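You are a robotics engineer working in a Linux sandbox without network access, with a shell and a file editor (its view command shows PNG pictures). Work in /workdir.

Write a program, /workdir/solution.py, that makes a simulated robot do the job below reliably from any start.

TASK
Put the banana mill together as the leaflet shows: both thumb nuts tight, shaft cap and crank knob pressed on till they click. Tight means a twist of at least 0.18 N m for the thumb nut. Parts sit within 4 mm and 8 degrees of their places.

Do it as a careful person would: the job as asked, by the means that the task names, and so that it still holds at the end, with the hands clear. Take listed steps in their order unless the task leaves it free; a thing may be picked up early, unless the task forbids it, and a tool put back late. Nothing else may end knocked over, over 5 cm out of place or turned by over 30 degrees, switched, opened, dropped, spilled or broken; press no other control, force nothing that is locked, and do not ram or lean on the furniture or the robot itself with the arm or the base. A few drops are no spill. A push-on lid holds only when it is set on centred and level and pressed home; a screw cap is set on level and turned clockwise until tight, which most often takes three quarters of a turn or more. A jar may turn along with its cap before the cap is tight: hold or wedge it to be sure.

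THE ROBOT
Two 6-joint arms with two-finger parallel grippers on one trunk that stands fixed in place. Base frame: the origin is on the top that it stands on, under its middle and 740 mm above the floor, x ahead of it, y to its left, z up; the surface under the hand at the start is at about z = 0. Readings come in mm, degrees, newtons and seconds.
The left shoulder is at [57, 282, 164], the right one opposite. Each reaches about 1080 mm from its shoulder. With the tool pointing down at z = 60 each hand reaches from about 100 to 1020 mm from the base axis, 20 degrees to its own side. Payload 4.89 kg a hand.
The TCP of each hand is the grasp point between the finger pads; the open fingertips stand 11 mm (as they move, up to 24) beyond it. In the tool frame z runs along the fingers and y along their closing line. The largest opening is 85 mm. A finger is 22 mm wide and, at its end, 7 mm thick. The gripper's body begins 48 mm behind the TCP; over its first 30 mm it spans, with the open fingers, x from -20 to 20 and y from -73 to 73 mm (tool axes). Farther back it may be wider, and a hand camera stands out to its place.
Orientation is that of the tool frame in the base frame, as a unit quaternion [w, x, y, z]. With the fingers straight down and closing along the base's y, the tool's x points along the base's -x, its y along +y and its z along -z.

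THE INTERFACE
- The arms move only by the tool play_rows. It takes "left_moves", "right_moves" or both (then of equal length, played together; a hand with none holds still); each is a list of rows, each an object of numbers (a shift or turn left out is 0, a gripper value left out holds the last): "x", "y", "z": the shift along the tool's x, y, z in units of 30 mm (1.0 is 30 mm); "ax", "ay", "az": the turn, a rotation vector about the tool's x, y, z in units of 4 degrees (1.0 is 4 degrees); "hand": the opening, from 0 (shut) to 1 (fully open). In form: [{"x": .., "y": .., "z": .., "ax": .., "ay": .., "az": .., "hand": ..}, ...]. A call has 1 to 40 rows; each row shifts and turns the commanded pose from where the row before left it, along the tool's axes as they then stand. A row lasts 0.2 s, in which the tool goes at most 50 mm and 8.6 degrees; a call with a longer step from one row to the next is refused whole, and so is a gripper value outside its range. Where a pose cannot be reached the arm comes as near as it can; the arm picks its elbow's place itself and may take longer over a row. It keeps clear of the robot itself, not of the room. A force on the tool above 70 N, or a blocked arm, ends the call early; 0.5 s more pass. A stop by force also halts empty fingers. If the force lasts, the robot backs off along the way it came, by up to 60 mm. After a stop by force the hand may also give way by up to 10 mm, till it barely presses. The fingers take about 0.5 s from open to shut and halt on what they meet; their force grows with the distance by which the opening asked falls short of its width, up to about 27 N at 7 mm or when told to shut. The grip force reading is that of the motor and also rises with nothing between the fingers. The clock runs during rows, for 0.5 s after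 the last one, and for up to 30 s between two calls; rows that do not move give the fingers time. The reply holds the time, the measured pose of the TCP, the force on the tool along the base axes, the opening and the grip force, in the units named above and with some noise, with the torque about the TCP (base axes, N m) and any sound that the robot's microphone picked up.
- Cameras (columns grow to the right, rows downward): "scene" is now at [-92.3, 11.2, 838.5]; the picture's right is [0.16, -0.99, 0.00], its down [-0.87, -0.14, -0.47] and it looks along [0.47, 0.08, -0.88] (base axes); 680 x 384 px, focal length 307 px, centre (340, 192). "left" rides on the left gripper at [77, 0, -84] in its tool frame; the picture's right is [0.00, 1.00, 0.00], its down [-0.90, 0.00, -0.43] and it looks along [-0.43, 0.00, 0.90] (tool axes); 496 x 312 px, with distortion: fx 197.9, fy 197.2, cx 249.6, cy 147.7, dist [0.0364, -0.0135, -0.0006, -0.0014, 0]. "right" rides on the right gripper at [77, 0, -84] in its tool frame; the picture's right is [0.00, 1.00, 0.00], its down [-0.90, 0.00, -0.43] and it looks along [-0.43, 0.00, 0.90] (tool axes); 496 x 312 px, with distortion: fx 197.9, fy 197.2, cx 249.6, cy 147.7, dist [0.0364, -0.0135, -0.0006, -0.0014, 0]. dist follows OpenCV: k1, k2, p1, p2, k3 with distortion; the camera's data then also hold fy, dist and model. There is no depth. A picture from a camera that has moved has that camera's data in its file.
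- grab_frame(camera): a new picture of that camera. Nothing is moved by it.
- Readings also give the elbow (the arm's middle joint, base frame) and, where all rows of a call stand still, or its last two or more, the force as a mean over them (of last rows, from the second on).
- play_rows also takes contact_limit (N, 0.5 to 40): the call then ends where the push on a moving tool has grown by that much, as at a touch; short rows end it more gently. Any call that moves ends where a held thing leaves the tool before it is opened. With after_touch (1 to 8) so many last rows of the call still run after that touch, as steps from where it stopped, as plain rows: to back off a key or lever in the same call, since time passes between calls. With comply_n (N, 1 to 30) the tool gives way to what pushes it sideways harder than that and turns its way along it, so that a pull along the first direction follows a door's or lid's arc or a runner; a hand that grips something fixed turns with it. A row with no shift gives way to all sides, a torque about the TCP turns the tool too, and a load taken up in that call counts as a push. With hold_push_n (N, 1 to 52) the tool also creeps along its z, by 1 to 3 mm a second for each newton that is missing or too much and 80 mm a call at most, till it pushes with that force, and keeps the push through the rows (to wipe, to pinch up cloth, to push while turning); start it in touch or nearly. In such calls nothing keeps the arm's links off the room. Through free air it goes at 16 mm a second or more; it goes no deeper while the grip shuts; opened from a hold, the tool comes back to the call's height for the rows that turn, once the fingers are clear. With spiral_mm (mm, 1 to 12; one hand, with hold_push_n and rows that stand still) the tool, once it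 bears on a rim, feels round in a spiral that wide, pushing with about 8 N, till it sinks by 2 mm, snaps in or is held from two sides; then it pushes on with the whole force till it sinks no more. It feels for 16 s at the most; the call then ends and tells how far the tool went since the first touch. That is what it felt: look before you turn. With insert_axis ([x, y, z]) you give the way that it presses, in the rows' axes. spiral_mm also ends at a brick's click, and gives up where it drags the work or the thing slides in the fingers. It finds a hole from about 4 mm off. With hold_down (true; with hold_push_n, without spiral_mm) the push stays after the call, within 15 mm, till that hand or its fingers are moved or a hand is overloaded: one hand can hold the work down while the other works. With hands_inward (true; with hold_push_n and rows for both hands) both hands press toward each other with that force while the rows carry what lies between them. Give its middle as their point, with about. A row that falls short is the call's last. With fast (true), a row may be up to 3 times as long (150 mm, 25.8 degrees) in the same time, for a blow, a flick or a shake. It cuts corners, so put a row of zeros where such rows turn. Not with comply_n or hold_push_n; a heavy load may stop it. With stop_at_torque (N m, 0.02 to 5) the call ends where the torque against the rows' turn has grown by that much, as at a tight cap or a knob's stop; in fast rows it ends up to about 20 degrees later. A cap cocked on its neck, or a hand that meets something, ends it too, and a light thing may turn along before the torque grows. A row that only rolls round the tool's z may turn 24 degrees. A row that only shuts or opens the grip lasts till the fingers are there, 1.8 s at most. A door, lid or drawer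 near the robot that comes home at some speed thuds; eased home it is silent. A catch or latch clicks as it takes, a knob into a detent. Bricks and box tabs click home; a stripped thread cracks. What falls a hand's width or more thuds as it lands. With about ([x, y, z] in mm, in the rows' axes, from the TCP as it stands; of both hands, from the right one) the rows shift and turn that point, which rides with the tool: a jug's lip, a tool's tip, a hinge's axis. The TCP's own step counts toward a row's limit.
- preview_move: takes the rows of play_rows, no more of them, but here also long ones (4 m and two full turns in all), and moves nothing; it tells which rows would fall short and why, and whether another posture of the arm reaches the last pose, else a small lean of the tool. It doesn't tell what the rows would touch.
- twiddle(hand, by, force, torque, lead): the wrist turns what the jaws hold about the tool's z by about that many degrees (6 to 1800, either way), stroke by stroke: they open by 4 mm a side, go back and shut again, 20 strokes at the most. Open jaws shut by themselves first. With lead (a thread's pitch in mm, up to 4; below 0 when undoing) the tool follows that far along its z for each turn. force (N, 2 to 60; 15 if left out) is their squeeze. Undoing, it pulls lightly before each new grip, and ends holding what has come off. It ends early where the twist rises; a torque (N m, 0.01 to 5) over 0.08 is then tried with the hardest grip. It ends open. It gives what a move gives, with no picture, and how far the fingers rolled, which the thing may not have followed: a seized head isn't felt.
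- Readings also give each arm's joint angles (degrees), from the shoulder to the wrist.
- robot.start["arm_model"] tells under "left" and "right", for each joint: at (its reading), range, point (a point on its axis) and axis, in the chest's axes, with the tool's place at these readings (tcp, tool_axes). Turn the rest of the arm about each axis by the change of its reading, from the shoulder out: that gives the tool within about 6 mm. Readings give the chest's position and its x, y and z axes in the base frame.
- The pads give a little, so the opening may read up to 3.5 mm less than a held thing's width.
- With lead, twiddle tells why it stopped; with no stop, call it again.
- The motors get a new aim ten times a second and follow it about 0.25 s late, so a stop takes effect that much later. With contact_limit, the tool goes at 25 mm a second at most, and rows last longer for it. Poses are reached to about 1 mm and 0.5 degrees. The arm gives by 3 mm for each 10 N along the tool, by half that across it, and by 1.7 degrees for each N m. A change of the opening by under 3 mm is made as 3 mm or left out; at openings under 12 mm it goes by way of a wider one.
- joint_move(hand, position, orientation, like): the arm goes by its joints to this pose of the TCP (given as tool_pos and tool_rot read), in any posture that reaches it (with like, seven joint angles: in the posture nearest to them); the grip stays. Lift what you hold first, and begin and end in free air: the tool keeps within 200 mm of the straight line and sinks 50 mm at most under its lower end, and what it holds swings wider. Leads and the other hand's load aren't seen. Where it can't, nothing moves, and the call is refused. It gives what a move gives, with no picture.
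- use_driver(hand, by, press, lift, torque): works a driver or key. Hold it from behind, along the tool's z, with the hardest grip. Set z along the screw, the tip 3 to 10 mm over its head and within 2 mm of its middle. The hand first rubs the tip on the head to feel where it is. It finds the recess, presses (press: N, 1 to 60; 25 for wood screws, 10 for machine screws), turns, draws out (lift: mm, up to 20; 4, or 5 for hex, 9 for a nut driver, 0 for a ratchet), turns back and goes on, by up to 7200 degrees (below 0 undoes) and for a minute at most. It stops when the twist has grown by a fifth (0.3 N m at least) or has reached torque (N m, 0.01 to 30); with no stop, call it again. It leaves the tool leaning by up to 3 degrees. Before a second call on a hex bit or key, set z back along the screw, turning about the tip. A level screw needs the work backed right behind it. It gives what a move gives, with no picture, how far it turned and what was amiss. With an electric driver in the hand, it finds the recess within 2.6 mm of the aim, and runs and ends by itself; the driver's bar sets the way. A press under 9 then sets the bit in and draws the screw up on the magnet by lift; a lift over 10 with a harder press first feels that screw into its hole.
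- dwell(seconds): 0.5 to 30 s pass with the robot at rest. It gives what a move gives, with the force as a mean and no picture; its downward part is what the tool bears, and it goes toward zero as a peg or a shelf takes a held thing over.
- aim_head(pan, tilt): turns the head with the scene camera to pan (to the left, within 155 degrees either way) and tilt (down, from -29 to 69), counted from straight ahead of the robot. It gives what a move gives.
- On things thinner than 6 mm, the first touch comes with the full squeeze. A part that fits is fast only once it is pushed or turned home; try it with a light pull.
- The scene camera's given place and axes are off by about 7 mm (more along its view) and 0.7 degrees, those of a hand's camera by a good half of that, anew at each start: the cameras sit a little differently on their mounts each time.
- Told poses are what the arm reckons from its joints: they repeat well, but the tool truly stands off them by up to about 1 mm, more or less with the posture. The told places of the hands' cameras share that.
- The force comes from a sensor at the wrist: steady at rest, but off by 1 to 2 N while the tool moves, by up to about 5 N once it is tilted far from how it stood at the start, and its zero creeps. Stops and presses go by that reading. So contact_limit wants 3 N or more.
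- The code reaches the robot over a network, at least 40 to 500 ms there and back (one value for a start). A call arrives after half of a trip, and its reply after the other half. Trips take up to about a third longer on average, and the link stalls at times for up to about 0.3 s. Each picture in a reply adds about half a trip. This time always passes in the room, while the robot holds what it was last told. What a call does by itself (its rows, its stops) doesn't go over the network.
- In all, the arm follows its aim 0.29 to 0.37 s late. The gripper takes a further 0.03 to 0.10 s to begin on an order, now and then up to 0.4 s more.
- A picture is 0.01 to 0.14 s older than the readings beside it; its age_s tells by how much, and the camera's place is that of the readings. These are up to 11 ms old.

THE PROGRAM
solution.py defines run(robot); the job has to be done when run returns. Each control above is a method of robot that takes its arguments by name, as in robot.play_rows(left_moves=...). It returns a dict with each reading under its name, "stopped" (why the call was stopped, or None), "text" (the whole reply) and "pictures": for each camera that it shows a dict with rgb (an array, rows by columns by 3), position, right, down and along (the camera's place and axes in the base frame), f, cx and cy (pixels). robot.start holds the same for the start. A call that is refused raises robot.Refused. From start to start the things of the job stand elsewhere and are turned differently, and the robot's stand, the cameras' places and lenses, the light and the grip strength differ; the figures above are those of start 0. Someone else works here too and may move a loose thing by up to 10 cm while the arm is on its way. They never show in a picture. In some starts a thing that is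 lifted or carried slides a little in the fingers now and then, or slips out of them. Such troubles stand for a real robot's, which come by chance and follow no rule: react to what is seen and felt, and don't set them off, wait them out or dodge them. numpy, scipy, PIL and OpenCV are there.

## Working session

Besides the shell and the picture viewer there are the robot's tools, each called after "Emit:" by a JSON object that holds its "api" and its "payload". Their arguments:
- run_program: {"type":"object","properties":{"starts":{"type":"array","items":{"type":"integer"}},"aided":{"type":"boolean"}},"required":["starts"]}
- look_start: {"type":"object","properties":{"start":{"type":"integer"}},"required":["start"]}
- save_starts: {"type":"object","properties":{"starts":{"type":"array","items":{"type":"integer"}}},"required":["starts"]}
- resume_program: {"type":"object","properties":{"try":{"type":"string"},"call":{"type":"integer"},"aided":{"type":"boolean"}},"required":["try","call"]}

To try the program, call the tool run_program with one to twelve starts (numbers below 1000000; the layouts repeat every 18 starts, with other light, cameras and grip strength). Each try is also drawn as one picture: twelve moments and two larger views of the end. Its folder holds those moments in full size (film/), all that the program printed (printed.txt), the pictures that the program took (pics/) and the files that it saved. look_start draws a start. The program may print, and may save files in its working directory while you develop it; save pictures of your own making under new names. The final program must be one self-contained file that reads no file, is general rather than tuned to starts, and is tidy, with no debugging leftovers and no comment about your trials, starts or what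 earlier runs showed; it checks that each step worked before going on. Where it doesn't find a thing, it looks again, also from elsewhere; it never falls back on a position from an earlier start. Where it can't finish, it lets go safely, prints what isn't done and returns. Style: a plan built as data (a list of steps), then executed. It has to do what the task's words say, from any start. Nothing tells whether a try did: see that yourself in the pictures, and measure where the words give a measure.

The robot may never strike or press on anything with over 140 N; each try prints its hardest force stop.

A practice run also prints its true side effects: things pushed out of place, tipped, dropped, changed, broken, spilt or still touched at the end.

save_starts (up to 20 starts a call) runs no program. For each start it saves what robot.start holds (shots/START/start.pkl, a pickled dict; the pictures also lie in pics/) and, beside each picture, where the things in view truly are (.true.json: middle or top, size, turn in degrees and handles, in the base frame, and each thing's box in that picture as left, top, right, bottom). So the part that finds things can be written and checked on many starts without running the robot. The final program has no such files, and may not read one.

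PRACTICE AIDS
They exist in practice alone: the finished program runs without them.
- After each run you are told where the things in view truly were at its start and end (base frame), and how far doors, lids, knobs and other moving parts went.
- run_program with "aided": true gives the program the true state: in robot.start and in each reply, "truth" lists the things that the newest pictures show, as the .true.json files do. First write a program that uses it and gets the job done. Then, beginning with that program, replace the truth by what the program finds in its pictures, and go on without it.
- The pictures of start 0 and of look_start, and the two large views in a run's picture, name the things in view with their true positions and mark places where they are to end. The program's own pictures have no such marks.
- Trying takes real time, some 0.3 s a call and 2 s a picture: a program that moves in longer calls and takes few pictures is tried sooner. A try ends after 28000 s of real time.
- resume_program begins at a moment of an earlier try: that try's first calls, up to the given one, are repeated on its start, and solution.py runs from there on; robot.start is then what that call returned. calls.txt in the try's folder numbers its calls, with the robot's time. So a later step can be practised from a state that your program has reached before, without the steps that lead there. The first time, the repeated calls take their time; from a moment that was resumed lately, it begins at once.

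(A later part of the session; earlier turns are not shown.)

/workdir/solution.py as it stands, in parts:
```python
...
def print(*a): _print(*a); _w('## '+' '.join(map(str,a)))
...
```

```bash
cd /workdir/dev; export OMP_NUM_THREADS=1 OPENBLAS_NUM_THREADS=1; for r in 018_start31 019_start49 020_start67; do echo == $r; grep -v "^      @" /workdir/runs/$r/trace.txt | grep -i "nut" | grep -v "search_over\|sight_mill\|take_aim\|is_seated" | cut -c1-130 | head -42; done; grep -B3 -A12 "bridge over the posts: done" /tmp/o2.txt | head -5; grep "find(nut" /tmp/o2.txt
```

```text
== 018_start31
 find(nut #16) -> (331.9 -312.3 15.4|t180 h-81) 1.0s
 find(nut #16) -> (526.9 -151.8 16.1|t0 h-1) 1.3s
plan(nut #24 True) -> None 1.5s
plan(nut #24 True) -> left/w26.8/c11.4/tilt0>0 3.0s
plan(nut #24 True) -> left/w26.8/c11.4/tilt0>0 2.9s
examine(left nut) -> #2 0.7s
plan(nut #24 True #1) -> left/w26.8/c11.5/tilt0>0 0.8s
pick(nut left/w26.8/c11.5/tilt0>0 #2) -> None 0.1s
 sight_play(nut .) -> (0.0 0.0 0.0|t0 h0) 0.0s
lower(left nut (374.5 188.5 192.1|t180 h165)) -> -0.10 0.0s
## left thumb nut: done
plan(nut #24 True) -> None 1.5s
 plan(nut #24 False None) -> None 1.9s
 plan(nut #24 False None) -> None 1.8s
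 plan(nut #24 False None) -> None 2.0s
plan_lay_down(nut) -> None 5.7s
examine(right nut) -> #2 0.6s
plan(nut #24 True #1) -> None 0.8s
plan(nut #24 True) -> None 1.4s
 plan(nut #24 False None) -> None 1.9s
 plan(nut #24 False None) -> None 1.9s
 plan(nut #24 False None) -> None 2.0s
plan_lay_down(nut) -> None 5.8s
## right thumb nut: there is no way to take hold of the nut
plan(nut #24 True) -> None 1.5s
 plan(nut #24 False None) -> None 1.8s
 plan(nut #24 False None) -> None 1.8s
 plan(nut #24 False None) -> None 1.9s
plan_lay_down(nut) -> None 5.6s
examine(right nut) -> #2 0.5s
plan(nut #24 True #1) -> None 0.5s
plan(nut #24 True) -> None 1.0s
 plan(nut #24 False None) -> None 1.4s
 plan(nut #24 False None) -> None 1.4s
 plan(nut #24 False None) -> None 1.6s
plan_lay_down(nut) -> None 4.4s
## right thumb nut: there is no way to take hold of the nut
plan(nut #24 True) -> None 1.0s
 plan(nut #24 False None) -> None 1.5s
 plan(nut #24 False None) -> None 1.5s
 plan(nut #24 False None) -> None 1.6s
plan_lay_down(nut) -> None 4.5s
== 019_start49
 find(nut #16 0.60) -> (527.1 -151.4 15.7|t0 h0) 1.4s
 find(nut #16 0.60) -> (332.3 -312.4 14.7|t180 h-82) 0.8s
plan(nut #24 True) -> left/w26.8/c11.8/tilt0>0 3.2s
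plan(nut #24 True) -> None 3.1s
plan(nut #24 True) -> left/w26.8/c11.8/tilt0>0 2.8s
examine(left nut) -> #2 0.8s
plan(nut #24 True #1) -> left/w26.8/c11.5/tilt0>0 1.0s
pick(nut left/w26.8/c11.5/tilt0>0 #2) -> None 0.2s
lower(left nut (374.7 188.6 192.6|t180 h165)) -> -0.78 0.0s
## left thumb nut: done
plan(nut #24 True) -> None 3.4s
 plan(nut #24 False None) -> None 4.1s
 plan(nut #96 False None) -> None 4.1s
 plan(nut #24 False None) -> right/w26.8/c52.2/tilt60>30 4.0s
plan_lay_down(nut) -> right/w26.8/c52.2/tilt60>30 12.2s
examine(right nut) -> #2 0.8s
plan(nut #24 True #1) -> None 1.9s
plan(nut #24 True) -> None 3.8s
 plan(nut #24 False None) -> None 4.4s
 plan(nut #96 False None) -> None 4.9s
 plan(nut #24 False None) -> right/w26.8/c51.9/tilt60>30 4.3s
plan_lay_down(nut) -> right/w26.8/c51.9/tilt60>30 13.7s
pick(nut right/w26.8/c51.9/tilt60>30 #2) -> None 0.2s
plan(nut #24 True) -> right/w26.8/c41.4/tilt60>30 4.4s
examine(right nut) -> #2 0.7s
plan(nut #24 True #1) -> right/w26.8/c42.0/tilt60>30 2.4s
pick(nut right/w26.8/c42.0/tilt60>30 #2) -> None 0.2s
lower(right nut (366.3 44.1 186.8|t150 h-134)) -> -0.08 0.0s
## right thumb nut: done
== 020_start67
 find(nut #16) -> [0.68 (527.0 -151.0 15.9|t0 h-2)] 1.2s
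 find(nut #16) -> [0.80 (332.7 -312.1 14.8|t180 h-82)] 0.7s
plan(nut #24 True) -> left/w26.8/c11.7/tilt0>0 2.8s
plan(nut #24 True) -> None 2.8s
plan(nut #24 True) -> left/w26.8/c11.7/tilt0>0 2.5s
examine(left nut) -> #2 0.8s
plan(nut #24 True #1) -> left/w26.8/c11.6/tilt0>0 0.9s
pick(nut left/w26.8/c11.6/tilt0>0 #2) -> None 0.1s
lower(left nut (375.2 188.8 193.0|t180 h165)) -> -0.21 0.0s
## left thumb nut: done
plan(nut #24 True) -> None 2.8s
 plan(nut #24 False None) -> None 3.1s
 plan(nut #96 False None) -> None 3.1s
 plan(nut #24 False None) -> right/w26.8/c52.1/tilt60>30 3.2s
plan_lay_down(nut) -> right/w26.8/c52.1/tilt60>30 9.4s
examine(right nut) -> #2 0.7s
plan(nut #24 True #1) -> None 2.0s
plan(nut #24 True) -> None 3.8s
 plan(nut #24 False None) -> None 4.0s
 plan(nut #96 False None) -> None 4.0s
 plan(nut #24 False None) -> right/w26.8/c51.5/tilt60>30 4.1s
plan_lay_down(nut) -> right/w26.8/c51.5/tilt60>30 12.1s
pick(nut right/w26.8/c51.5/tilt60>30 #2) -> None 0.1s
## right thumb nut: the nut slipped out of the fingers
 find(nut #3) -> [0.83 (214.1 -188.0 16.0|t0 h-1)] 0.8s
seek(nut) -> None 1.2s
plan(nut #24 True) -> right/w26.8/c8.7/tilt0>0 1.6s
examine(right nut) -> #2 0.7s
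plan(nut #24 True #1) -> right/w26.8/c8.6/tilt0>0 1.1s
pick(nut right/w26.8/c8.6/tilt0>0 #2) -> None 0.1s
lower(right nut (375.3 53.9 194.7|t177 h-134)) -> -1.98 0.0s
## right thumb nut: done
 sight_mill(#3) -> [0.74 (0.2 -0.1 -0.5|t0 h0)] 0.3s
 search_over_seat(bridge 24 #3) -> [0.71 (375.2 20.1 148.0|t0 h-90)] 0.3s
is_seated(bridge 0.00) -> True 1.3s
bridge over the posts: done
plan(nut #24 True) -> right/w26.8/c9.5/tilt0>0 2.3s
 find(nut #16) -> [0.89 (425.6 -366.8 16.3|t0 h-1)] 0.9s
 find(nut #16) -> [0.93 (519.6 -273.8 16.0|t0 h1)] 1.1s
```

Emit:
{"api": "run_program", "payload": {"starts": [102,100,112,113,114,115,116,117,118,119,120,121], "aided": true}}

```text
start 102: the program ran to its end; ended at 1329 s after 419 calls; force stops 0; side effects: none; picture: runs/025_start102/film.png
truly, at the start (base frame, mm): yellow catch cup middle [275.0, 180.0, 36.0], turned -90.0 degrees; mill hopper middle [470.0, 337.0, 48.0], turned -115.0 degrees; sieve plate middle [268.0, 291.0, 28.0], turned -166.0 degrees; masher paddle middle [475.0, -195.0, 53.0], turned 157.0 degrees; spacer sleeve middle [346.0, -256.0, 38.0], turned 166.0 degrees; spacer sleeve middle [531.0, -323.0, 38.0], turned -139.0 degrees; bridge bar middle [260.0, 20.0, 30.0], turned -90.0 degrees; mill crank middle [312.0, -345.0, 28.0], turned -161.0 degrees; thumb nut middle [425.0, -367.0, 24.0], turned -158.0 degrees; thumb nut middle [519.0, -274.0, 24.0], turned 72.0 degrees; shaft cap middle [466.0, -33.0, 24.0], turned 176.0 degrees; crank knob middle [306.0, -184.0, 27.0], turned -116.0 degrees; mill leaflet middle [647.0, 20.0, 133.0], turned -90.0 degrees; mill base middle [375.0, 20.0, 93.0], turned -90.0 degrees; green prep board middle [375.0, 20.0, 15.0], turned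 -90.0 degrees
truly, at the end (base frame, mm): yellow catch cup middle [374.0, 20.0, 52.0], turned -96.0 degrees; mill hopper middle [374.0, 19.0, 109.0], turned 90.0 degrees; sieve plate middle [374.0, 18.0, 115.0], turned 132.0 degrees; masher paddle middle [368.0, 21.0, 143.0], turned 150.0 degrees; spacer sleeve middle [375.0, 88.0, 126.0], turned -134.0 degrees; spacer sleeve middle [374.0, -49.0, 126.0], turned -78.0 degrees; bridge bar middle [375.0, 19.0, 152.0], turned -91.0 degrees; mill crank middle [374.0, 0.0, 168.0], turned -90.0 degrees; thumb nut middle [374.0, -48.0, 163.0], turned -131.0 degrees; thumb nut middle [375.0, 88.0, 163.0], turned 98.0 degrees; shaft cap middle [374.0, 18.0, 179.0], turned -170.0 degrees; crank knob middle [374.0, -22.0, 182.0], turned -128.0 degrees
cup into the ring: done
hopper over the posts: done
sieve into the hopper: done
paddle onto the pin: done
left sleeve: done
right sleeve: done
bridge over the posts: done
left thumb nut: done
right thumb nut: done
crank onto the shaft: done
shaft cap: done
crank knob: done

start 100: the program ran to its end; ended at 1474 s after 439 calls; force stops 0; side effects: none; picture: runs/025_start100/film.png
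truly, at the start (base frame, mm): yellow catch cup middle [259.0, 252.0, 36.0], turned -176.0 degrees; mill hopper middle [394.0, 404.0, 48.0], turned 113.0 degrees; masher paddle middle [480.0, -61.0, 53.0], turned 165.0 degrees; spacer sleeve middle [485.0, -166.0, 38.0], turned 93.0 degrees; spacer sleeve middle [351.0, -179.0, 38.0], turned 159.0 degrees; bridge bar middle [260.0, 120.0, 30.0], turned -90.0 degrees; mill crank middle [233.0, -205.0, 28.0], turned -79.0 degrees; thumb nut middle [325.0, -230.0, 24.0], turned -92.0 degrees; thumb nut middle [493.0, -250.0, 24.0], turned -54.0 degrees; crank knob middle [310.0, -67.0, 27.0], turned -167.0 degrees; mill leaflet middle [647.0, 120.0, 133.0], turned -90.0 degrees; mill base middle [375.0, 120.0, 93.0], turned -90.0 degrees; green prep board middle [375.0, 120.0, 15.0], turned -90.0 degrees
truly, at the end (base frame, mm): yellow catch cup middle [372.0, 118.0, 52.0], turned 170.0 degrees; mill hopper middle [371.0, 117.0, 109.0], turned 92.0 degrees; sieve plate middle [372.0, 118.0, 115.0], turned 138.0 degrees; masher paddle middle [366.0, 121.0, 143.0], turned 152.0 degrees; spacer sleeve middle [369.0, 186.0, 126.0], turned 79.0 degrees; bridge bar middle [372.0, 118.0, 152.0], turned -88.0 degrees; mill crank middle [372.0, 100.0, 168.0], turned -89.0 degrees; thumb nut middle [369.0, 186.0, 163.0], turned -73.0 degrees; thumb nut middle [374.0, 50.0, 163.0], turned -35.0 degrees; shaft cap middle [372.0, 118.0, 179.0], turned 62.0 degrees; crank knob middle [372.0, 78.0, 182.0], turned -67.0 degrees
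cup into the ring: done
hopper over the posts: done
sieve into the hopper: done
paddle onto the pin: done
left sleeve: done
right sleeve: the sleeve slipped out of the fingers
right sleeve: done
bridge over the posts: done
left thumb nut: done
right thumb nut: done
crank onto the shaft: done
shaft cap: done
crank knob: done

start 112: the program ran to its end; ended at 1700 s after 495 calls; force stops 0; side effects: none; picture: runs/025_start112/film.png
truly, at the start (base frame, mm): yellow catch cup middle [193.0, 259.0, 30.0], turned -59.0 degrees; mill hopper middle [453.0, 398.0, 48.0], turned 117.0 degrees; masher paddle middle [420.0, -49.0, 53.0], turned -88.0 degrees; spacer sleeve middle [524.0, -212.0, 38.0], turned 79.0 degrees; spacer sleeve middle [428.0, -229.0, 38.0], turned 0.0 degrees; bridge bar middle [260.0, 120.0, 30.0], turned -90.0 degrees; mill crank middle [173.0, -125.0, 10.0], turned 122.0 degrees; thumb nut middle [347.0, -273.0, 24.0], turned -179.0 degrees; thumb nut middle [330.0, -230.0, 24.0], turned -174.0 degrees; shaft cap middle [472.0, 62.0, 24.0], turned -162.0 degrees; crank knob middle [259.0, -108.0, 27.0], turned -17.0 degrees; mill leaflet middle [647.0, 120.0, 133.0], turned -90.0 degrees; mill base middle [375.0, 120.0, 93.0], turned -90.0 degrees; green prep board middle [375.0, 120.0, 15.0], turned -90.0 degrees
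truly, at the end (base frame, mm): yellow catch cup middle [375.0, 119.0, 52.0], turned -42.0 degrees; mill hopper middle [374.0, 119.0, 109.0], turned 90.0 degrees; sieve plate middle [373.0, 119.0, 115.0], turned -173.0 degrees; masher paddle middle [374.0, 113.0, 143.0], turned -90.0 degrees; spacer sleeve middle [374.0, 187.0, 126.0], turned 124.0 degrees; spacer sleeve middle [374.0, 51.0, 126.0], turned 45.0 degrees; bridge bar middle [374.0, 120.0, 152.0], turned -90.0 degrees; mill crank middle [374.0, 102.0, 168.0], turned -90.0 degrees; thumb nut middle [374.0, 188.0, 163.0], turned -136.0 degrees; thumb nut middle [374.0, 52.0, 163.0], turned -66.0 degrees; shaft cap middle [374.0, 119.0, 179.0], turned -110.0 degrees; crank knob middle [374.0, 80.0, 182.0], turned -143.0 degrees
cup into the ring: done
hopper over the posts: done
sieve into the hopper: done
paddle onto the pin: done
left sleeve: done
right sleeve: done
bridge over the posts: done
left thumb nut: done
right thumb nut: the nut slipped out of the fingers
right thumb nut: done
crank onto the shaft: done
shaft cap: done
crank knob: done

start 113: the program ran to its end; ended at 1382 s after 422 calls; force stops 0; side effects: none; picture: runs/025_start113/film.png
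truly, at the start (base frame, mm): yellow catch cup middle [173.0, 57.0, 20.0], turned 159.0 degrees; mill hopper middle [440.0, 355.0, 48.0], turned 7.0 degrees; sieve plate middle [247.0, 346.0, 28.0], turned 25.0 degrees; masher paddle middle [484.0, 0.0, 53.0], turned 67.0 degrees; spacer sleeve middle [428.0, -188.0, 38.0], turned 144.0 degrees; spacer sleeve middle [360.0, -267.0, 38.0], turned 58.0 degrees; bridge bar middle [260.0, 70.0, 30.0], turned -90.0 degrees; mill crank middle [231.0, -214.0, 28.0], turned 50.0 degrees; thumb nut middle [488.0, -312.0, 24.0], turned -110.0 degrees; thumb nut middle [363.0, -217.0, 24.0], turned 37.0 degrees; shaft cap middle [466.0, 206.0, 24.0], turned 130.0 degrees; crank knob middle [298.0, -169.0, 27.0], turned -176.0 degrees; mill leaflet middle [647.0, 70.0, 133.0], turned -90.0 degrees; mill base middle [375.0, 70.0, 93.0], turned -90.0 degrees; green prep board middle [375.0, 70.0, 15.0], turned -90.0 degrees
truly, at the end (base frame, mm): yellow catch cup middle [375.0, 69.0, 52.0], turned 166.0 degrees; mill hopper middle [374.0, 68.0, 109.0], turned -90.0 degrees; sieve plate middle [375.0, 69.0, 115.0], turned 9.0 degrees; masher paddle middle [381.0, 72.0, 143.0], turned 29.0 degrees; spacer sleeve middle [374.0, 1.0, 126.0], turned -176.0 degrees; spacer sleeve middle [375.0, 137.0, 126.0], turned 111.0 degrees; bridge bar middle [375.0, 68.0, 152.0], turned -90.0 degrees; mill crank middle [375.0, 52.0, 168.0], turned -91.0 degrees; thumb nut middle [374.0, 1.0, 163.0], turned -83.0 degrees; thumb nut middle [375.0, 137.0, 163.0], turned 60.0 degrees; shaft cap middle [375.0, 69.0, 179.0], turned 129.0 degrees; crank knob middle [374.0, 30.0, 182.0], turned -67.0 degrees
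cup into the ring: done
hopper over the posts: done
sieve into the hopper: done
paddle onto the pin: done
left sleeve: done
right sleeve: done
bridge over the posts: done
left thumb nut: done
right thumb nut: done
crank onto the shaft: done
shaft cap: done
crank knob: done

start 114: the program ran to its end; ended at 1482 s after 476 calls; force stops 0; side effects: none; picture: runs/025_start114/film.png
truly, at the start (base frame, mm): yellow catch cup middle [221.0, 253.0, 36.0], turned 148.0 degrees; mill hopper middle [435.0, 350.0, 48.0], turned -90.0 degrees; sieve plate middle [308.0, 446.0, 28.0], turned -175.0 degrees; masher paddle middle [478.0, 124.0, 53.0], turned -167.0 degrees; spacer sleeve middle [355.0, -253.0, 38.0], turned -136.0 degrees; spacer sleeve middle [510.0, -159.0, 38.0], turned -64.0 degrees; bridge bar middle [260.0, 120.0, 30.0], turned -90.0 degrees; mill crank middle [187.0, 160.0, 12.0], turned -84.0 degrees; thumb nut middle [337.0, -133.0, 24.0], turned 46.0 degrees; thumb nut middle [462.0, -266.0, 24.0], turned 43.0 degrees; shaft cap middle [337.0, 256.0, 24.0], turned -37.0 degrees; crank knob middle [231.0, -179.0, 27.0], turned -168.0 degrees; mill leaflet middle [647.0, 120.0, 133.0], turned -90.0 degrees; mill base middle [375.0, 120.0, 93.0], turned -90.0 degrees; green prep board middle [375.0, 120.0, 15.0], turned -90.0 degrees
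truly, at the end (base frame, mm): yellow catch cup middle [374.0, 121.0, 52.0], turned 47.0 degrees; mill hopper middle [373.0, 119.0, 109.0], turned 91.0 degrees; sieve plate middle [374.0, 119.0, 115.0], turned 111.0 degrees; masher paddle middle [368.0, 122.0, 143.0], turned 150.0 degrees; spacer sleeve middle [374.0, 52.0, 126.0], turned -111.0 degrees; bridge bar middle [374.0, 119.0, 152.0], turned -90.0 degrees; mill crank middle [374.0, 100.0, 168.0], turned -90.0 degrees; thumb nut middle [374.0, 188.0, 163.0], turned 65.0 degrees; thumb nut middle [374.0, 52.0, 163.0], turned 64.0 degrees; shaft cap middle [374.0, 119.0, 179.0], turned -66.0 degrees; crank knob middle [374.0, 78.0, 182.0], turned -67.0 degrees
cup into the ring: done
hopper over the posts: done
sieve into the hopper: done
paddle onto the pin: done
left sleeve: done
right sleeve: the sleeve slipped out of the fingers
right sleeve: done
bridge over the posts: the bridge slipped out of the fingers
bridge over the posts: done
left thumb nut: done
right thumb nut: done
crank onto the shaft: done
shaft cap: done
crank knob: done

start 115: the program ran to its end; ended at 1305 s after 424 calls; force stops 0; side effects: none; picture: runs/025_start115/film.png
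truly, at the start (base frame, mm): yellow catch cup middle [115.0, -8.0, 20.0], turned -18.0 degrees; mill hopper middle [388.0, 331.0, 48.0], turned 158.0 degrees; sieve plate middle [117.0, 205.0, 12.0], turned 113.0 degrees; masher paddle middle [442.0, -11.0, 53.0], turned 103.0 degrees; spacer sleeve middle [276.0, -305.0, 38.0], turned 9.0 degrees; spacer sleeve middle [384.0, -160.0, 38.0], turned 103.0 degrees; bridge bar middle [210.0, 70.0, 30.0], turned -90.0 degrees; mill crank middle [254.0, -189.0, 28.0], turned 167.0 degrees; thumb nut middle [447.0, -194.0, 24.0], turned -127.0 degrees; thumb nut middle [347.0, -346.0, 14.0], turned -3.0 degrees; shaft cap middle [462.0, 140.0, 24.0], turned 27.0 degrees; crank knob middle [248.0, -247.0, 27.0], turned -147.0 degrees; mill leaflet middle [597.0, 70.0, 133.0], turned -90.0 degrees; mill base middle [325.0, 70.0, 93.0], turned -90.0 degrees; green prep board middle [325.0, 70.0, 15.0], turned -90.0 degrees
truly, at the end (base frame, mm): yellow catch cup middle [324.0, 70.0, 52.0], turned 155.0 degrees; mill hopper middle [324.0, 69.0, 109.0], turned 90.0 degrees; sieve plate middle [324.0, 68.0, 115.0], turned 111.0 degrees; masher paddle middle [319.0, 72.0, 143.0], turned 150.0 degrees; spacer sleeve middle [324.0, 1.0, 126.0], turned 50.0 degrees; bridge bar middle [323.0, 69.0, 152.0], turned -90.0 degrees; mill crank middle [324.0, 51.0, 168.0], turned -91.0 degrees; thumb nut middle [324.0, 138.0, 163.0], turned -114.0 degrees; thumb nut middle [324.0, 2.0, 163.0], turned 45.0 degrees; shaft cap middle [324.0, 69.0, 179.0], turned -5.0 degrees; crank knob middle [324.0, 29.0, 182.0], turned -113.0 degrees
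cup into the ring: done
hopper over the posts: done
sieve into the hopper: done
paddle onto the pin: done
left sleeve: done
right sleeve: done
bridge over the posts: done
left thumb nut: done
right thumb nut: done
crank onto the shaft: done
shaft cap: done
crank knob: done

start 116: the program ran to its end; ended at 1557 s after 451 calls; force stops 0; side effects: none; picture: runs/025_start116/film.png
truly, at the start (base frame, mm): yellow catch cup middle [184.0, 36.0, 28.0], turned 20.0 degrees; mill hopper middle [466.0, 329.0, 48.0], turned 34.0 degrees; sieve plate middle [203.0, 225.0, 26.0], turned 32.0 degrees; masher paddle middle [394.0, -155.0, 53.0], turned -170.0 degrees; spacer sleeve middle [415.0, -333.0, 38.0], turned -168.0 degrees; spacer sleeve middle [497.0, -278.0, 38.0], turned 176.0 degrees; bridge bar middle [260.0, 20.0, 30.0], turned -90.0 degrees; mill crank middle [238.0, -290.0, 28.0], turned -180.0 degrees; thumb nut middle [505.0, -230.0, 24.0], turned 5.0 degrees; thumb nut middle [519.0, -354.0, 24.0], turned 90.0 degrees; shaft cap middle [331.0, -177.0, 24.0], turned 6.0 degrees; crank knob middle [298.0, 62.0, 27.0], turned 93.0 degrees; mill leaflet middle [647.0, 20.0, 133.0], turned -90.0 degrees; mill base middle [375.0, 20.0, 93.0], turned -90.0 degrees; green prep board middle [375.0, 20.0, 15.0], turned -90.0 degrees
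truly, at the end (base frame, mm): yellow catch cup middle [375.0, 19.0, 52.0], turned 117.0 degrees; mill hopper middle [374.0, 19.0, 109.0], turned -90.0 degrees; sieve plate middle [375.0, 19.0, 115.0], turned 45.0 degrees; masher paddle middle [370.0, 22.0, 143.0], turned 150.0 degrees; spacer sleeve middle [374.0, 87.0, 126.0], turned -101.0 degrees; spacer sleeve middle [374.0, -49.0, 126.0], turned -122.0 degrees; bridge bar middle [374.0, 19.0, 152.0], turned -90.0 degrees; mill crank middle [375.0, 1.0, 168.0], turned -92.0 degrees; thumb nut middle [375.0, 88.0, 163.0], turned 6.0 degrees; thumb nut middle [374.0, -48.0, 163.0], turned 103.0 degrees; shaft cap middle [375.0, 19.0, 179.0], turned 35.0 degrees; crank knob middle [374.0, -21.0, 182.0], turned 50.0 degrees
cup into the ring: done
hopper over the posts: done
sieve into the hopper: done
paddle onto the pin: done
left sleeve: done
right sleeve: done
bridge over the posts: done
left thumb nut: the nut is not where it was
left thumb nut: done
right thumb nut: done
crank onto the shaft: done
shaft cap: done
crank knob: done

start 117: the program ran to its end; ended at 1358 s after 429 calls; force stops 0; side effects: none; picture: runs/025_start117/film.png
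truly, at the start (base frame, mm): yellow catch cup middle [178.0, 268.0, 20.0], turned 95.0 degrees; mill hopper middle [462.0, 409.0, 48.0], turned 107.0 degrees; sieve plate middle [301.0, 543.0, 28.0], turned 126.0 degrees; masher paddle middle [492.0, 165.0, 53.0], turned 108.0 degrees; spacer sleeve middle [497.0, -89.0, 38.0], turned 59.0 degrees; spacer sleeve middle [456.0, -101.0, 38.0], turned -54.0 degrees; bridge bar middle [260.0, 170.0, 30.0], turned -90.0 degrees; mill crank middle [162.0, 127.0, 12.0], turned 59.0 degrees; thumb nut middle [466.0, -198.0, 24.0], turned 116.0 degrees; thumb nut middle [328.0, -152.0, 24.0], turned -112.0 degrees; crank knob middle [266.0, -76.0, 27.0], turned -46.0 degrees; mill leaflet middle [647.0, 170.0, 133.0], turned -90.0 degrees; mill base middle [375.0, 170.0, 93.0], turned -90.0 degrees; green prep board middle [375.0, 170.0, 15.0], turned -90.0 degrees
truly, at the end (base frame, mm): yellow catch cup middle [374.0, 170.0, 52.0], turned 131.0 degrees; mill hopper middle [374.0, 170.0, 109.0], turned -90.0 degrees; sieve plate middle [373.0, 170.0, 115.0], turned 37.0 degrees; masher paddle middle [379.0, 173.0, 143.0], turned 31.0 degrees; spacer sleeve middle [373.0, 239.0, 126.0], turned 35.0 degrees; spacer sleeve middle [374.0, 102.0, 126.0], turned -8.0 degrees; bridge bar middle [374.0, 170.0, 152.0], turned -89.0 degrees; mill crank middle [374.0, 151.0, 168.0], turned -90.0 degrees; thumb nut middle [374.0, 102.0, 163.0], turned 114.0 degrees; thumb nut middle [373.0, 238.0, 163.0], turned -85.0 degrees; shaft cap middle [374.0, 169.0, 179.0], turned -61.0 degrees; crank knob middle [374.0, 129.0, 182.0], turned -58.0 degrees
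cup into the ring: done
hopper over the posts: done
sieve into the hopper: done
paddle onto the pin: done
left sleeve: done
right sleeve: done
bridge over the posts: done
left thumb nut: done
right thumb nut: done
crank onto the shaft: done
shaft cap: done
crank knob: done

start 118: the program ran to its end; ended at 1619 s after 436 calls; force stops 0; side effects: none; picture: runs/025_start118/film.png
truly, at the start (base frame, mm): yellow catch cup middle [259.0, 252.0, 36.0], turned -176.0 degrees; mill hopper middle [394.0, 404.0, 48.0], turned 113.0 degrees; masher paddle middle [480.0, -61.0, 53.0], turned 165.0 degrees; spacer sleeve middle [485.0, -166.0, 38.0], turned 94.0 degrees; spacer sleeve middle [351.0, -179.0, 38.0], turned 159.0 degrees; bridge bar middle [260.0, 120.0, 30.0], turned -90.0 degrees; mill crank middle [233.0, -205.0, 28.0], turned -79.0 degrees; thumb nut middle [325.0, -230.0, 24.0], turned -92.0 degrees; thumb nut middle [493.0, -250.0, 24.0], turned -54.0 degrees; shaft cap middle [380.0, -91.0, 24.0], turned 31.0 degrees; crank knob middle [310.0, -67.0, 27.0], turned -167.0 degrees; mill leaflet middle [647.0, 120.0, 133.0], turned -90.0 degrees; mill base middle [375.0, 120.0, 93.0], turned -90.0 degrees; green prep board middle [375.0, 120.0, 15.0], turned -90.0 degrees
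truly, at the end (base frame, mm): yellow catch cup middle [375.0, 119.0, 52.0], turned 161.0 degrees; mill hopper middle [374.0, 119.0, 109.0], turned 90.0 degrees; sieve plate middle [375.0, 119.0, 115.0], turned 135.0 degrees; masher paddle middle [369.0, 123.0, 143.0], turned 150.0 degrees; spacer sleeve middle [374.0, 188.0, 126.0], turned 86.0 degrees; spacer sleeve middle [375.0, 51.0, 126.0], turned -157.0 degrees; bridge bar middle [374.0, 119.0, 152.0], turned -90.0 degrees; mill crank middle [374.0, 102.0, 168.0], turned -91.0 degrees; thumb nut middle [375.0, 51.0, 163.0], turned -78.0 degrees; thumb nut middle [375.0, 187.0, 163.0], turned -21.0 degrees; shaft cap middle [375.0, 120.0, 179.0], turned 44.0 degrees; crank knob middle [374.0, 80.0, 182.0], turned -68.0 degrees
cup into the ring: done
hopper over the posts: done
sieve into the hopper: done
paddle onto the pin: the paddle slipped out of the fingers
paddle onto the pin: done
left sleeve: done
right sleeve: done
bridge over the posts: done
left thumb nut: done
right thumb nut: done
crank onto the shaft: done
shaft cap: done
crank knob: done

start 119: the program ran to its end; ended at 1331 s after 444 calls; force stops 0; side effects: none; picture: runs/025_start119/film.png
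truly, at the start (base frame, mm): yellow catch cup middle [166.0, 234.0, 20.0], turned 12.0 degrees; mill hopper middle [424.0, 381.0, 48.0], turned 77.0 degrees; sieve plate middle [293.0, 472.0, 28.0], turned 27.0 degrees; masher paddle middle [489.0, 127.0, 53.0], turned 119.0 degrees; spacer sleeve middle [453.0, -161.0, 38.0], turned -105.0 degrees; spacer sleeve middle [432.0, -265.0, 38.0], turned -54.0 degrees; bridge bar middle [260.0, 120.0, 30.0], turned -90.0 degrees; mill crank middle [273.0, -73.0, 28.0], turned 88.0 degrees; thumb nut middle [359.0, -167.0, 24.0], turned -80.0 degrees; thumb nut middle [510.0, -202.0, 24.0], turned -28.0 degrees; shaft cap middle [481.0, 247.0, 24.0], turned 136.0 degrees; crank knob middle [144.0, -182.0, 11.0], turned 144.0 degrees; mill leaflet middle [647.0, 120.0, 133.0], turned -90.0 degrees; mill base middle [375.0, 120.0, 93.0], turned -90.0 degrees; green prep board middle [375.0, 120.0, 15.0], turned -90.0 degrees
truly, at the end (base frame, mm): yellow catch cup middle [374.0, 120.0, 52.0], turned 18.0 degrees; mill hopper middle [375.0, 119.0, 109.0], turned -89.0 degrees; sieve plate middle [375.0, 119.0, 115.0], turned -61.0 degrees; masher paddle middle [380.0, 122.0, 143.0], turned 30.0 degrees; spacer sleeve middle [373.0, 188.0, 126.0], turned -115.0 degrees; spacer sleeve middle [375.0, 51.0, 126.0], turned -1.0 degrees; bridge bar middle [375.0, 119.0, 152.0], turned -89.0 degrees; mill crank middle [375.0, 100.0, 168.0], turned -90.0 degrees; thumb nut middle [374.0, 188.0, 163.0], turned -65.0 degrees; thumb nut middle [375.0, 52.0, 163.0], turned -13.0 degrees; shaft cap middle [375.0, 118.0, 179.0], turned 131.0 degrees; crank knob middle [375.0, 78.0, 182.0], turned -111.0 degrees
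cup into the ring: done
hopper over the posts: done
sieve into the hopper: done
paddle onto the pin: done
left sleeve: done
right sleeve: done
bridge over the posts: done
left thumb nut: done
right thumb nut: done
crank onto the shaft: done
shaft cap: the fingers did not close on the cap as they should
shaft cap: done
crank knob: done

start 120: the program ran to its end; ended at 1700 s after 536 calls; force stops 0; side effects: none; picture: runs/025_start120/film.png
truly, at the start (base frame, mm): yellow catch cup middle [275.0, 180.0, 36.0], turned -90.0 degrees; mill hopper middle [470.0, 337.0, 48.0], turned -115.0 degrees; sieve plate middle [268.0, 291.0, 28.0], turned -166.0 degrees; masher paddle middle [475.0, -194.0, 53.0], turned 157.0 degrees; spacer sleeve middle [346.0, -256.0, 38.0], turned 166.0 degrees; spacer sleeve middle [531.0, -323.0, 38.0], turned -138.0 degrees; bridge bar middle [260.0, 20.0, 30.0], turned -90.0 degrees; mill crank middle [312.0, -345.0, 28.0], turned -161.0 degrees; thumb nut middle [425.0, -367.0, 24.0], turned -158.0 degrees; thumb nut middle [519.0, -274.0, 24.0], turned 72.0 degrees; shaft cap middle [466.0, -33.0, 24.0], turned 176.0 degrees; crank knob middle [307.0, -184.0, 27.0], turned -116.0 degrees; mill leaflet middle [647.0, 20.0, 133.0], turned -90.0 degrees; mill base middle [375.0, 20.0, 93.0], turned -90.0 degrees; green prep board middle [375.0, 20.0, 15.0], turned -90.0 degrees
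truly, at the end (base frame, mm): yellow catch cup middle [373.0, 20.0, 52.0], turned -91.0 degrees; mill hopper middle [374.0, 19.0, 109.0], turned 90.0 degrees; sieve plate middle [373.0, 19.0, 115.0], turned 137.0 degrees; masher paddle middle [368.0, 22.0, 143.0], turned 151.0 degrees; spacer sleeve middle [373.0, -48.0, 126.0], turned -145.0 degrees; spacer sleeve middle [375.0, 88.0, 126.0], turned 157.0 degrees; bridge bar middle [374.0, 20.0, 152.0], turned -91.0 degrees; mill crank middle [373.0, 0.0, 168.0], turned -91.0 degrees; thumb nut middle [374.0, 88.0, 163.0], turned -106.0 degrees; thumb nut middle [373.0, -48.0, 163.0], turned 81.0 degrees; shaft cap middle [373.0, 19.0, 179.0], turned 73.0 degrees; crank knob middle [373.0, -22.0, 182.0], turned 67.0 degrees
cup into the ring: done
hopper over the posts: done
sieve into the hopper: done
paddle onto the pin: done
left sleeve: the sleeve slipped out of the fingers
left sleeve: the sleeve slipped out of the fingers
left sleeve: done
right sleeve: done
bridge over the posts: done
left thumb nut: the nut slipped out of the fingers
left thumb nut: done
right thumb nut: done
crank onto the shaft: the crank slipped out of the fingers
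crank onto the shaft: done
shaft cap: done
crank knob: the knob slipped out of the fingers
crank knob: the knob slipped out of the fingers
crank knob: done

start 121: the program ran to its end; ended at 1554 s after 509 calls; force stops 0; side effects: none; picture: runs/025_start121/film.png
truly, at the start (base frame, mm): yellow catch cup middle [212.0, 313.0, 36.0], turned -173.0 degrees; mill hopper middle [433.0, 421.0, 48.0], turned 88.0 degrees; sieve plate middle [309.0, 331.0, 28.0], turned 4.0 degrees; masher paddle middle [479.0, -1.0, 53.0], turned 177.0 degrees; spacer sleeve middle [526.0, -225.0, 38.0], turned 48.0 degrees; spacer sleeve middle [343.0, -234.0, 38.0], turned 39.0 degrees; bridge bar middle [260.0, 120.0, 30.0], turned -90.0 degrees; mill crank middle [166.0, -14.0, 12.0], turned -11.0 degrees; thumb nut middle [527.0, -152.0, 24.0], turned 60.0 degrees; thumb nut middle [332.0, -312.0, 8.0], turned -165.0 degrees; shaft cap middle [510.0, 66.0, 24.0], turned 92.0 degrees; crank knob middle [189.0, 49.0, 11.0], turned 40.0 degrees; mill leaflet middle [647.0, 120.0, 133.0], turned -90.0 degrees; mill base middle [375.0, 120.0, 93.0], turned -90.0 degrees; green prep board middle [375.0, 120.0, 15.0], turned -90.0 degrees
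truly, at the end (base frame, mm): yellow catch cup middle [374.0, 120.0, 52.0], turned -151.0 degrees; mill hopper middle [373.0, 120.0, 109.0], turned -90.0 degrees; sieve plate middle [374.0, 120.0, 115.0], turned -40.0 degrees; masher paddle middle [368.0, 123.0, 143.0], turned 151.0 degrees; spacer sleeve middle [373.0, 187.0, 126.0], turned 103.0 degrees; spacer sleeve middle [374.0, 52.0, 126.0], turned 61.0 degrees; bridge bar middle [373.0, 120.0, 152.0], turned -89.0 degrees; mill crank middle [375.0, 101.0, 168.0], turned -88.0 degrees; thumb nut middle [373.0, 188.0, 163.0], turned 77.0 degrees; thumb nut middle [375.0, 52.0, 163.0], turned 65.0 degrees; shaft cap middle [374.0, 120.0, 179.0], turned 127.0 degrees; crank knob middle [376.0, 79.0, 182.0], turned 144.0 degrees
cup into the ring: done
hopper over the posts: done
sieve into the hopper: done
paddle onto the pin: done
left sleeve: done
right sleeve: the sleeve slipped out of the fingers
right sleeve: done
bridge over the posts: done
left thumb nut: done
right thumb nut: done
crank onto the shaft: the left hand has no free way
crank onto the shaft: done
shaft cap: the cap slipped out of the fingers
shaft cap: done
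crank knob: done
```

```bash
cd /workdir; cat dev/mk.sh; bash dev/mk.sh; wc -l solution.py; grep -n -i -E "truth|pickle|open\(|debug|trace" solution.py | head -20; python3 -c "import ast;ast.parse(open('/workdir/solution.py').read());print('ok')"
```

```text
cd /workdir/dev; cat src/*.py "$@" > ../solution.py
2018 solution.py
ok
```

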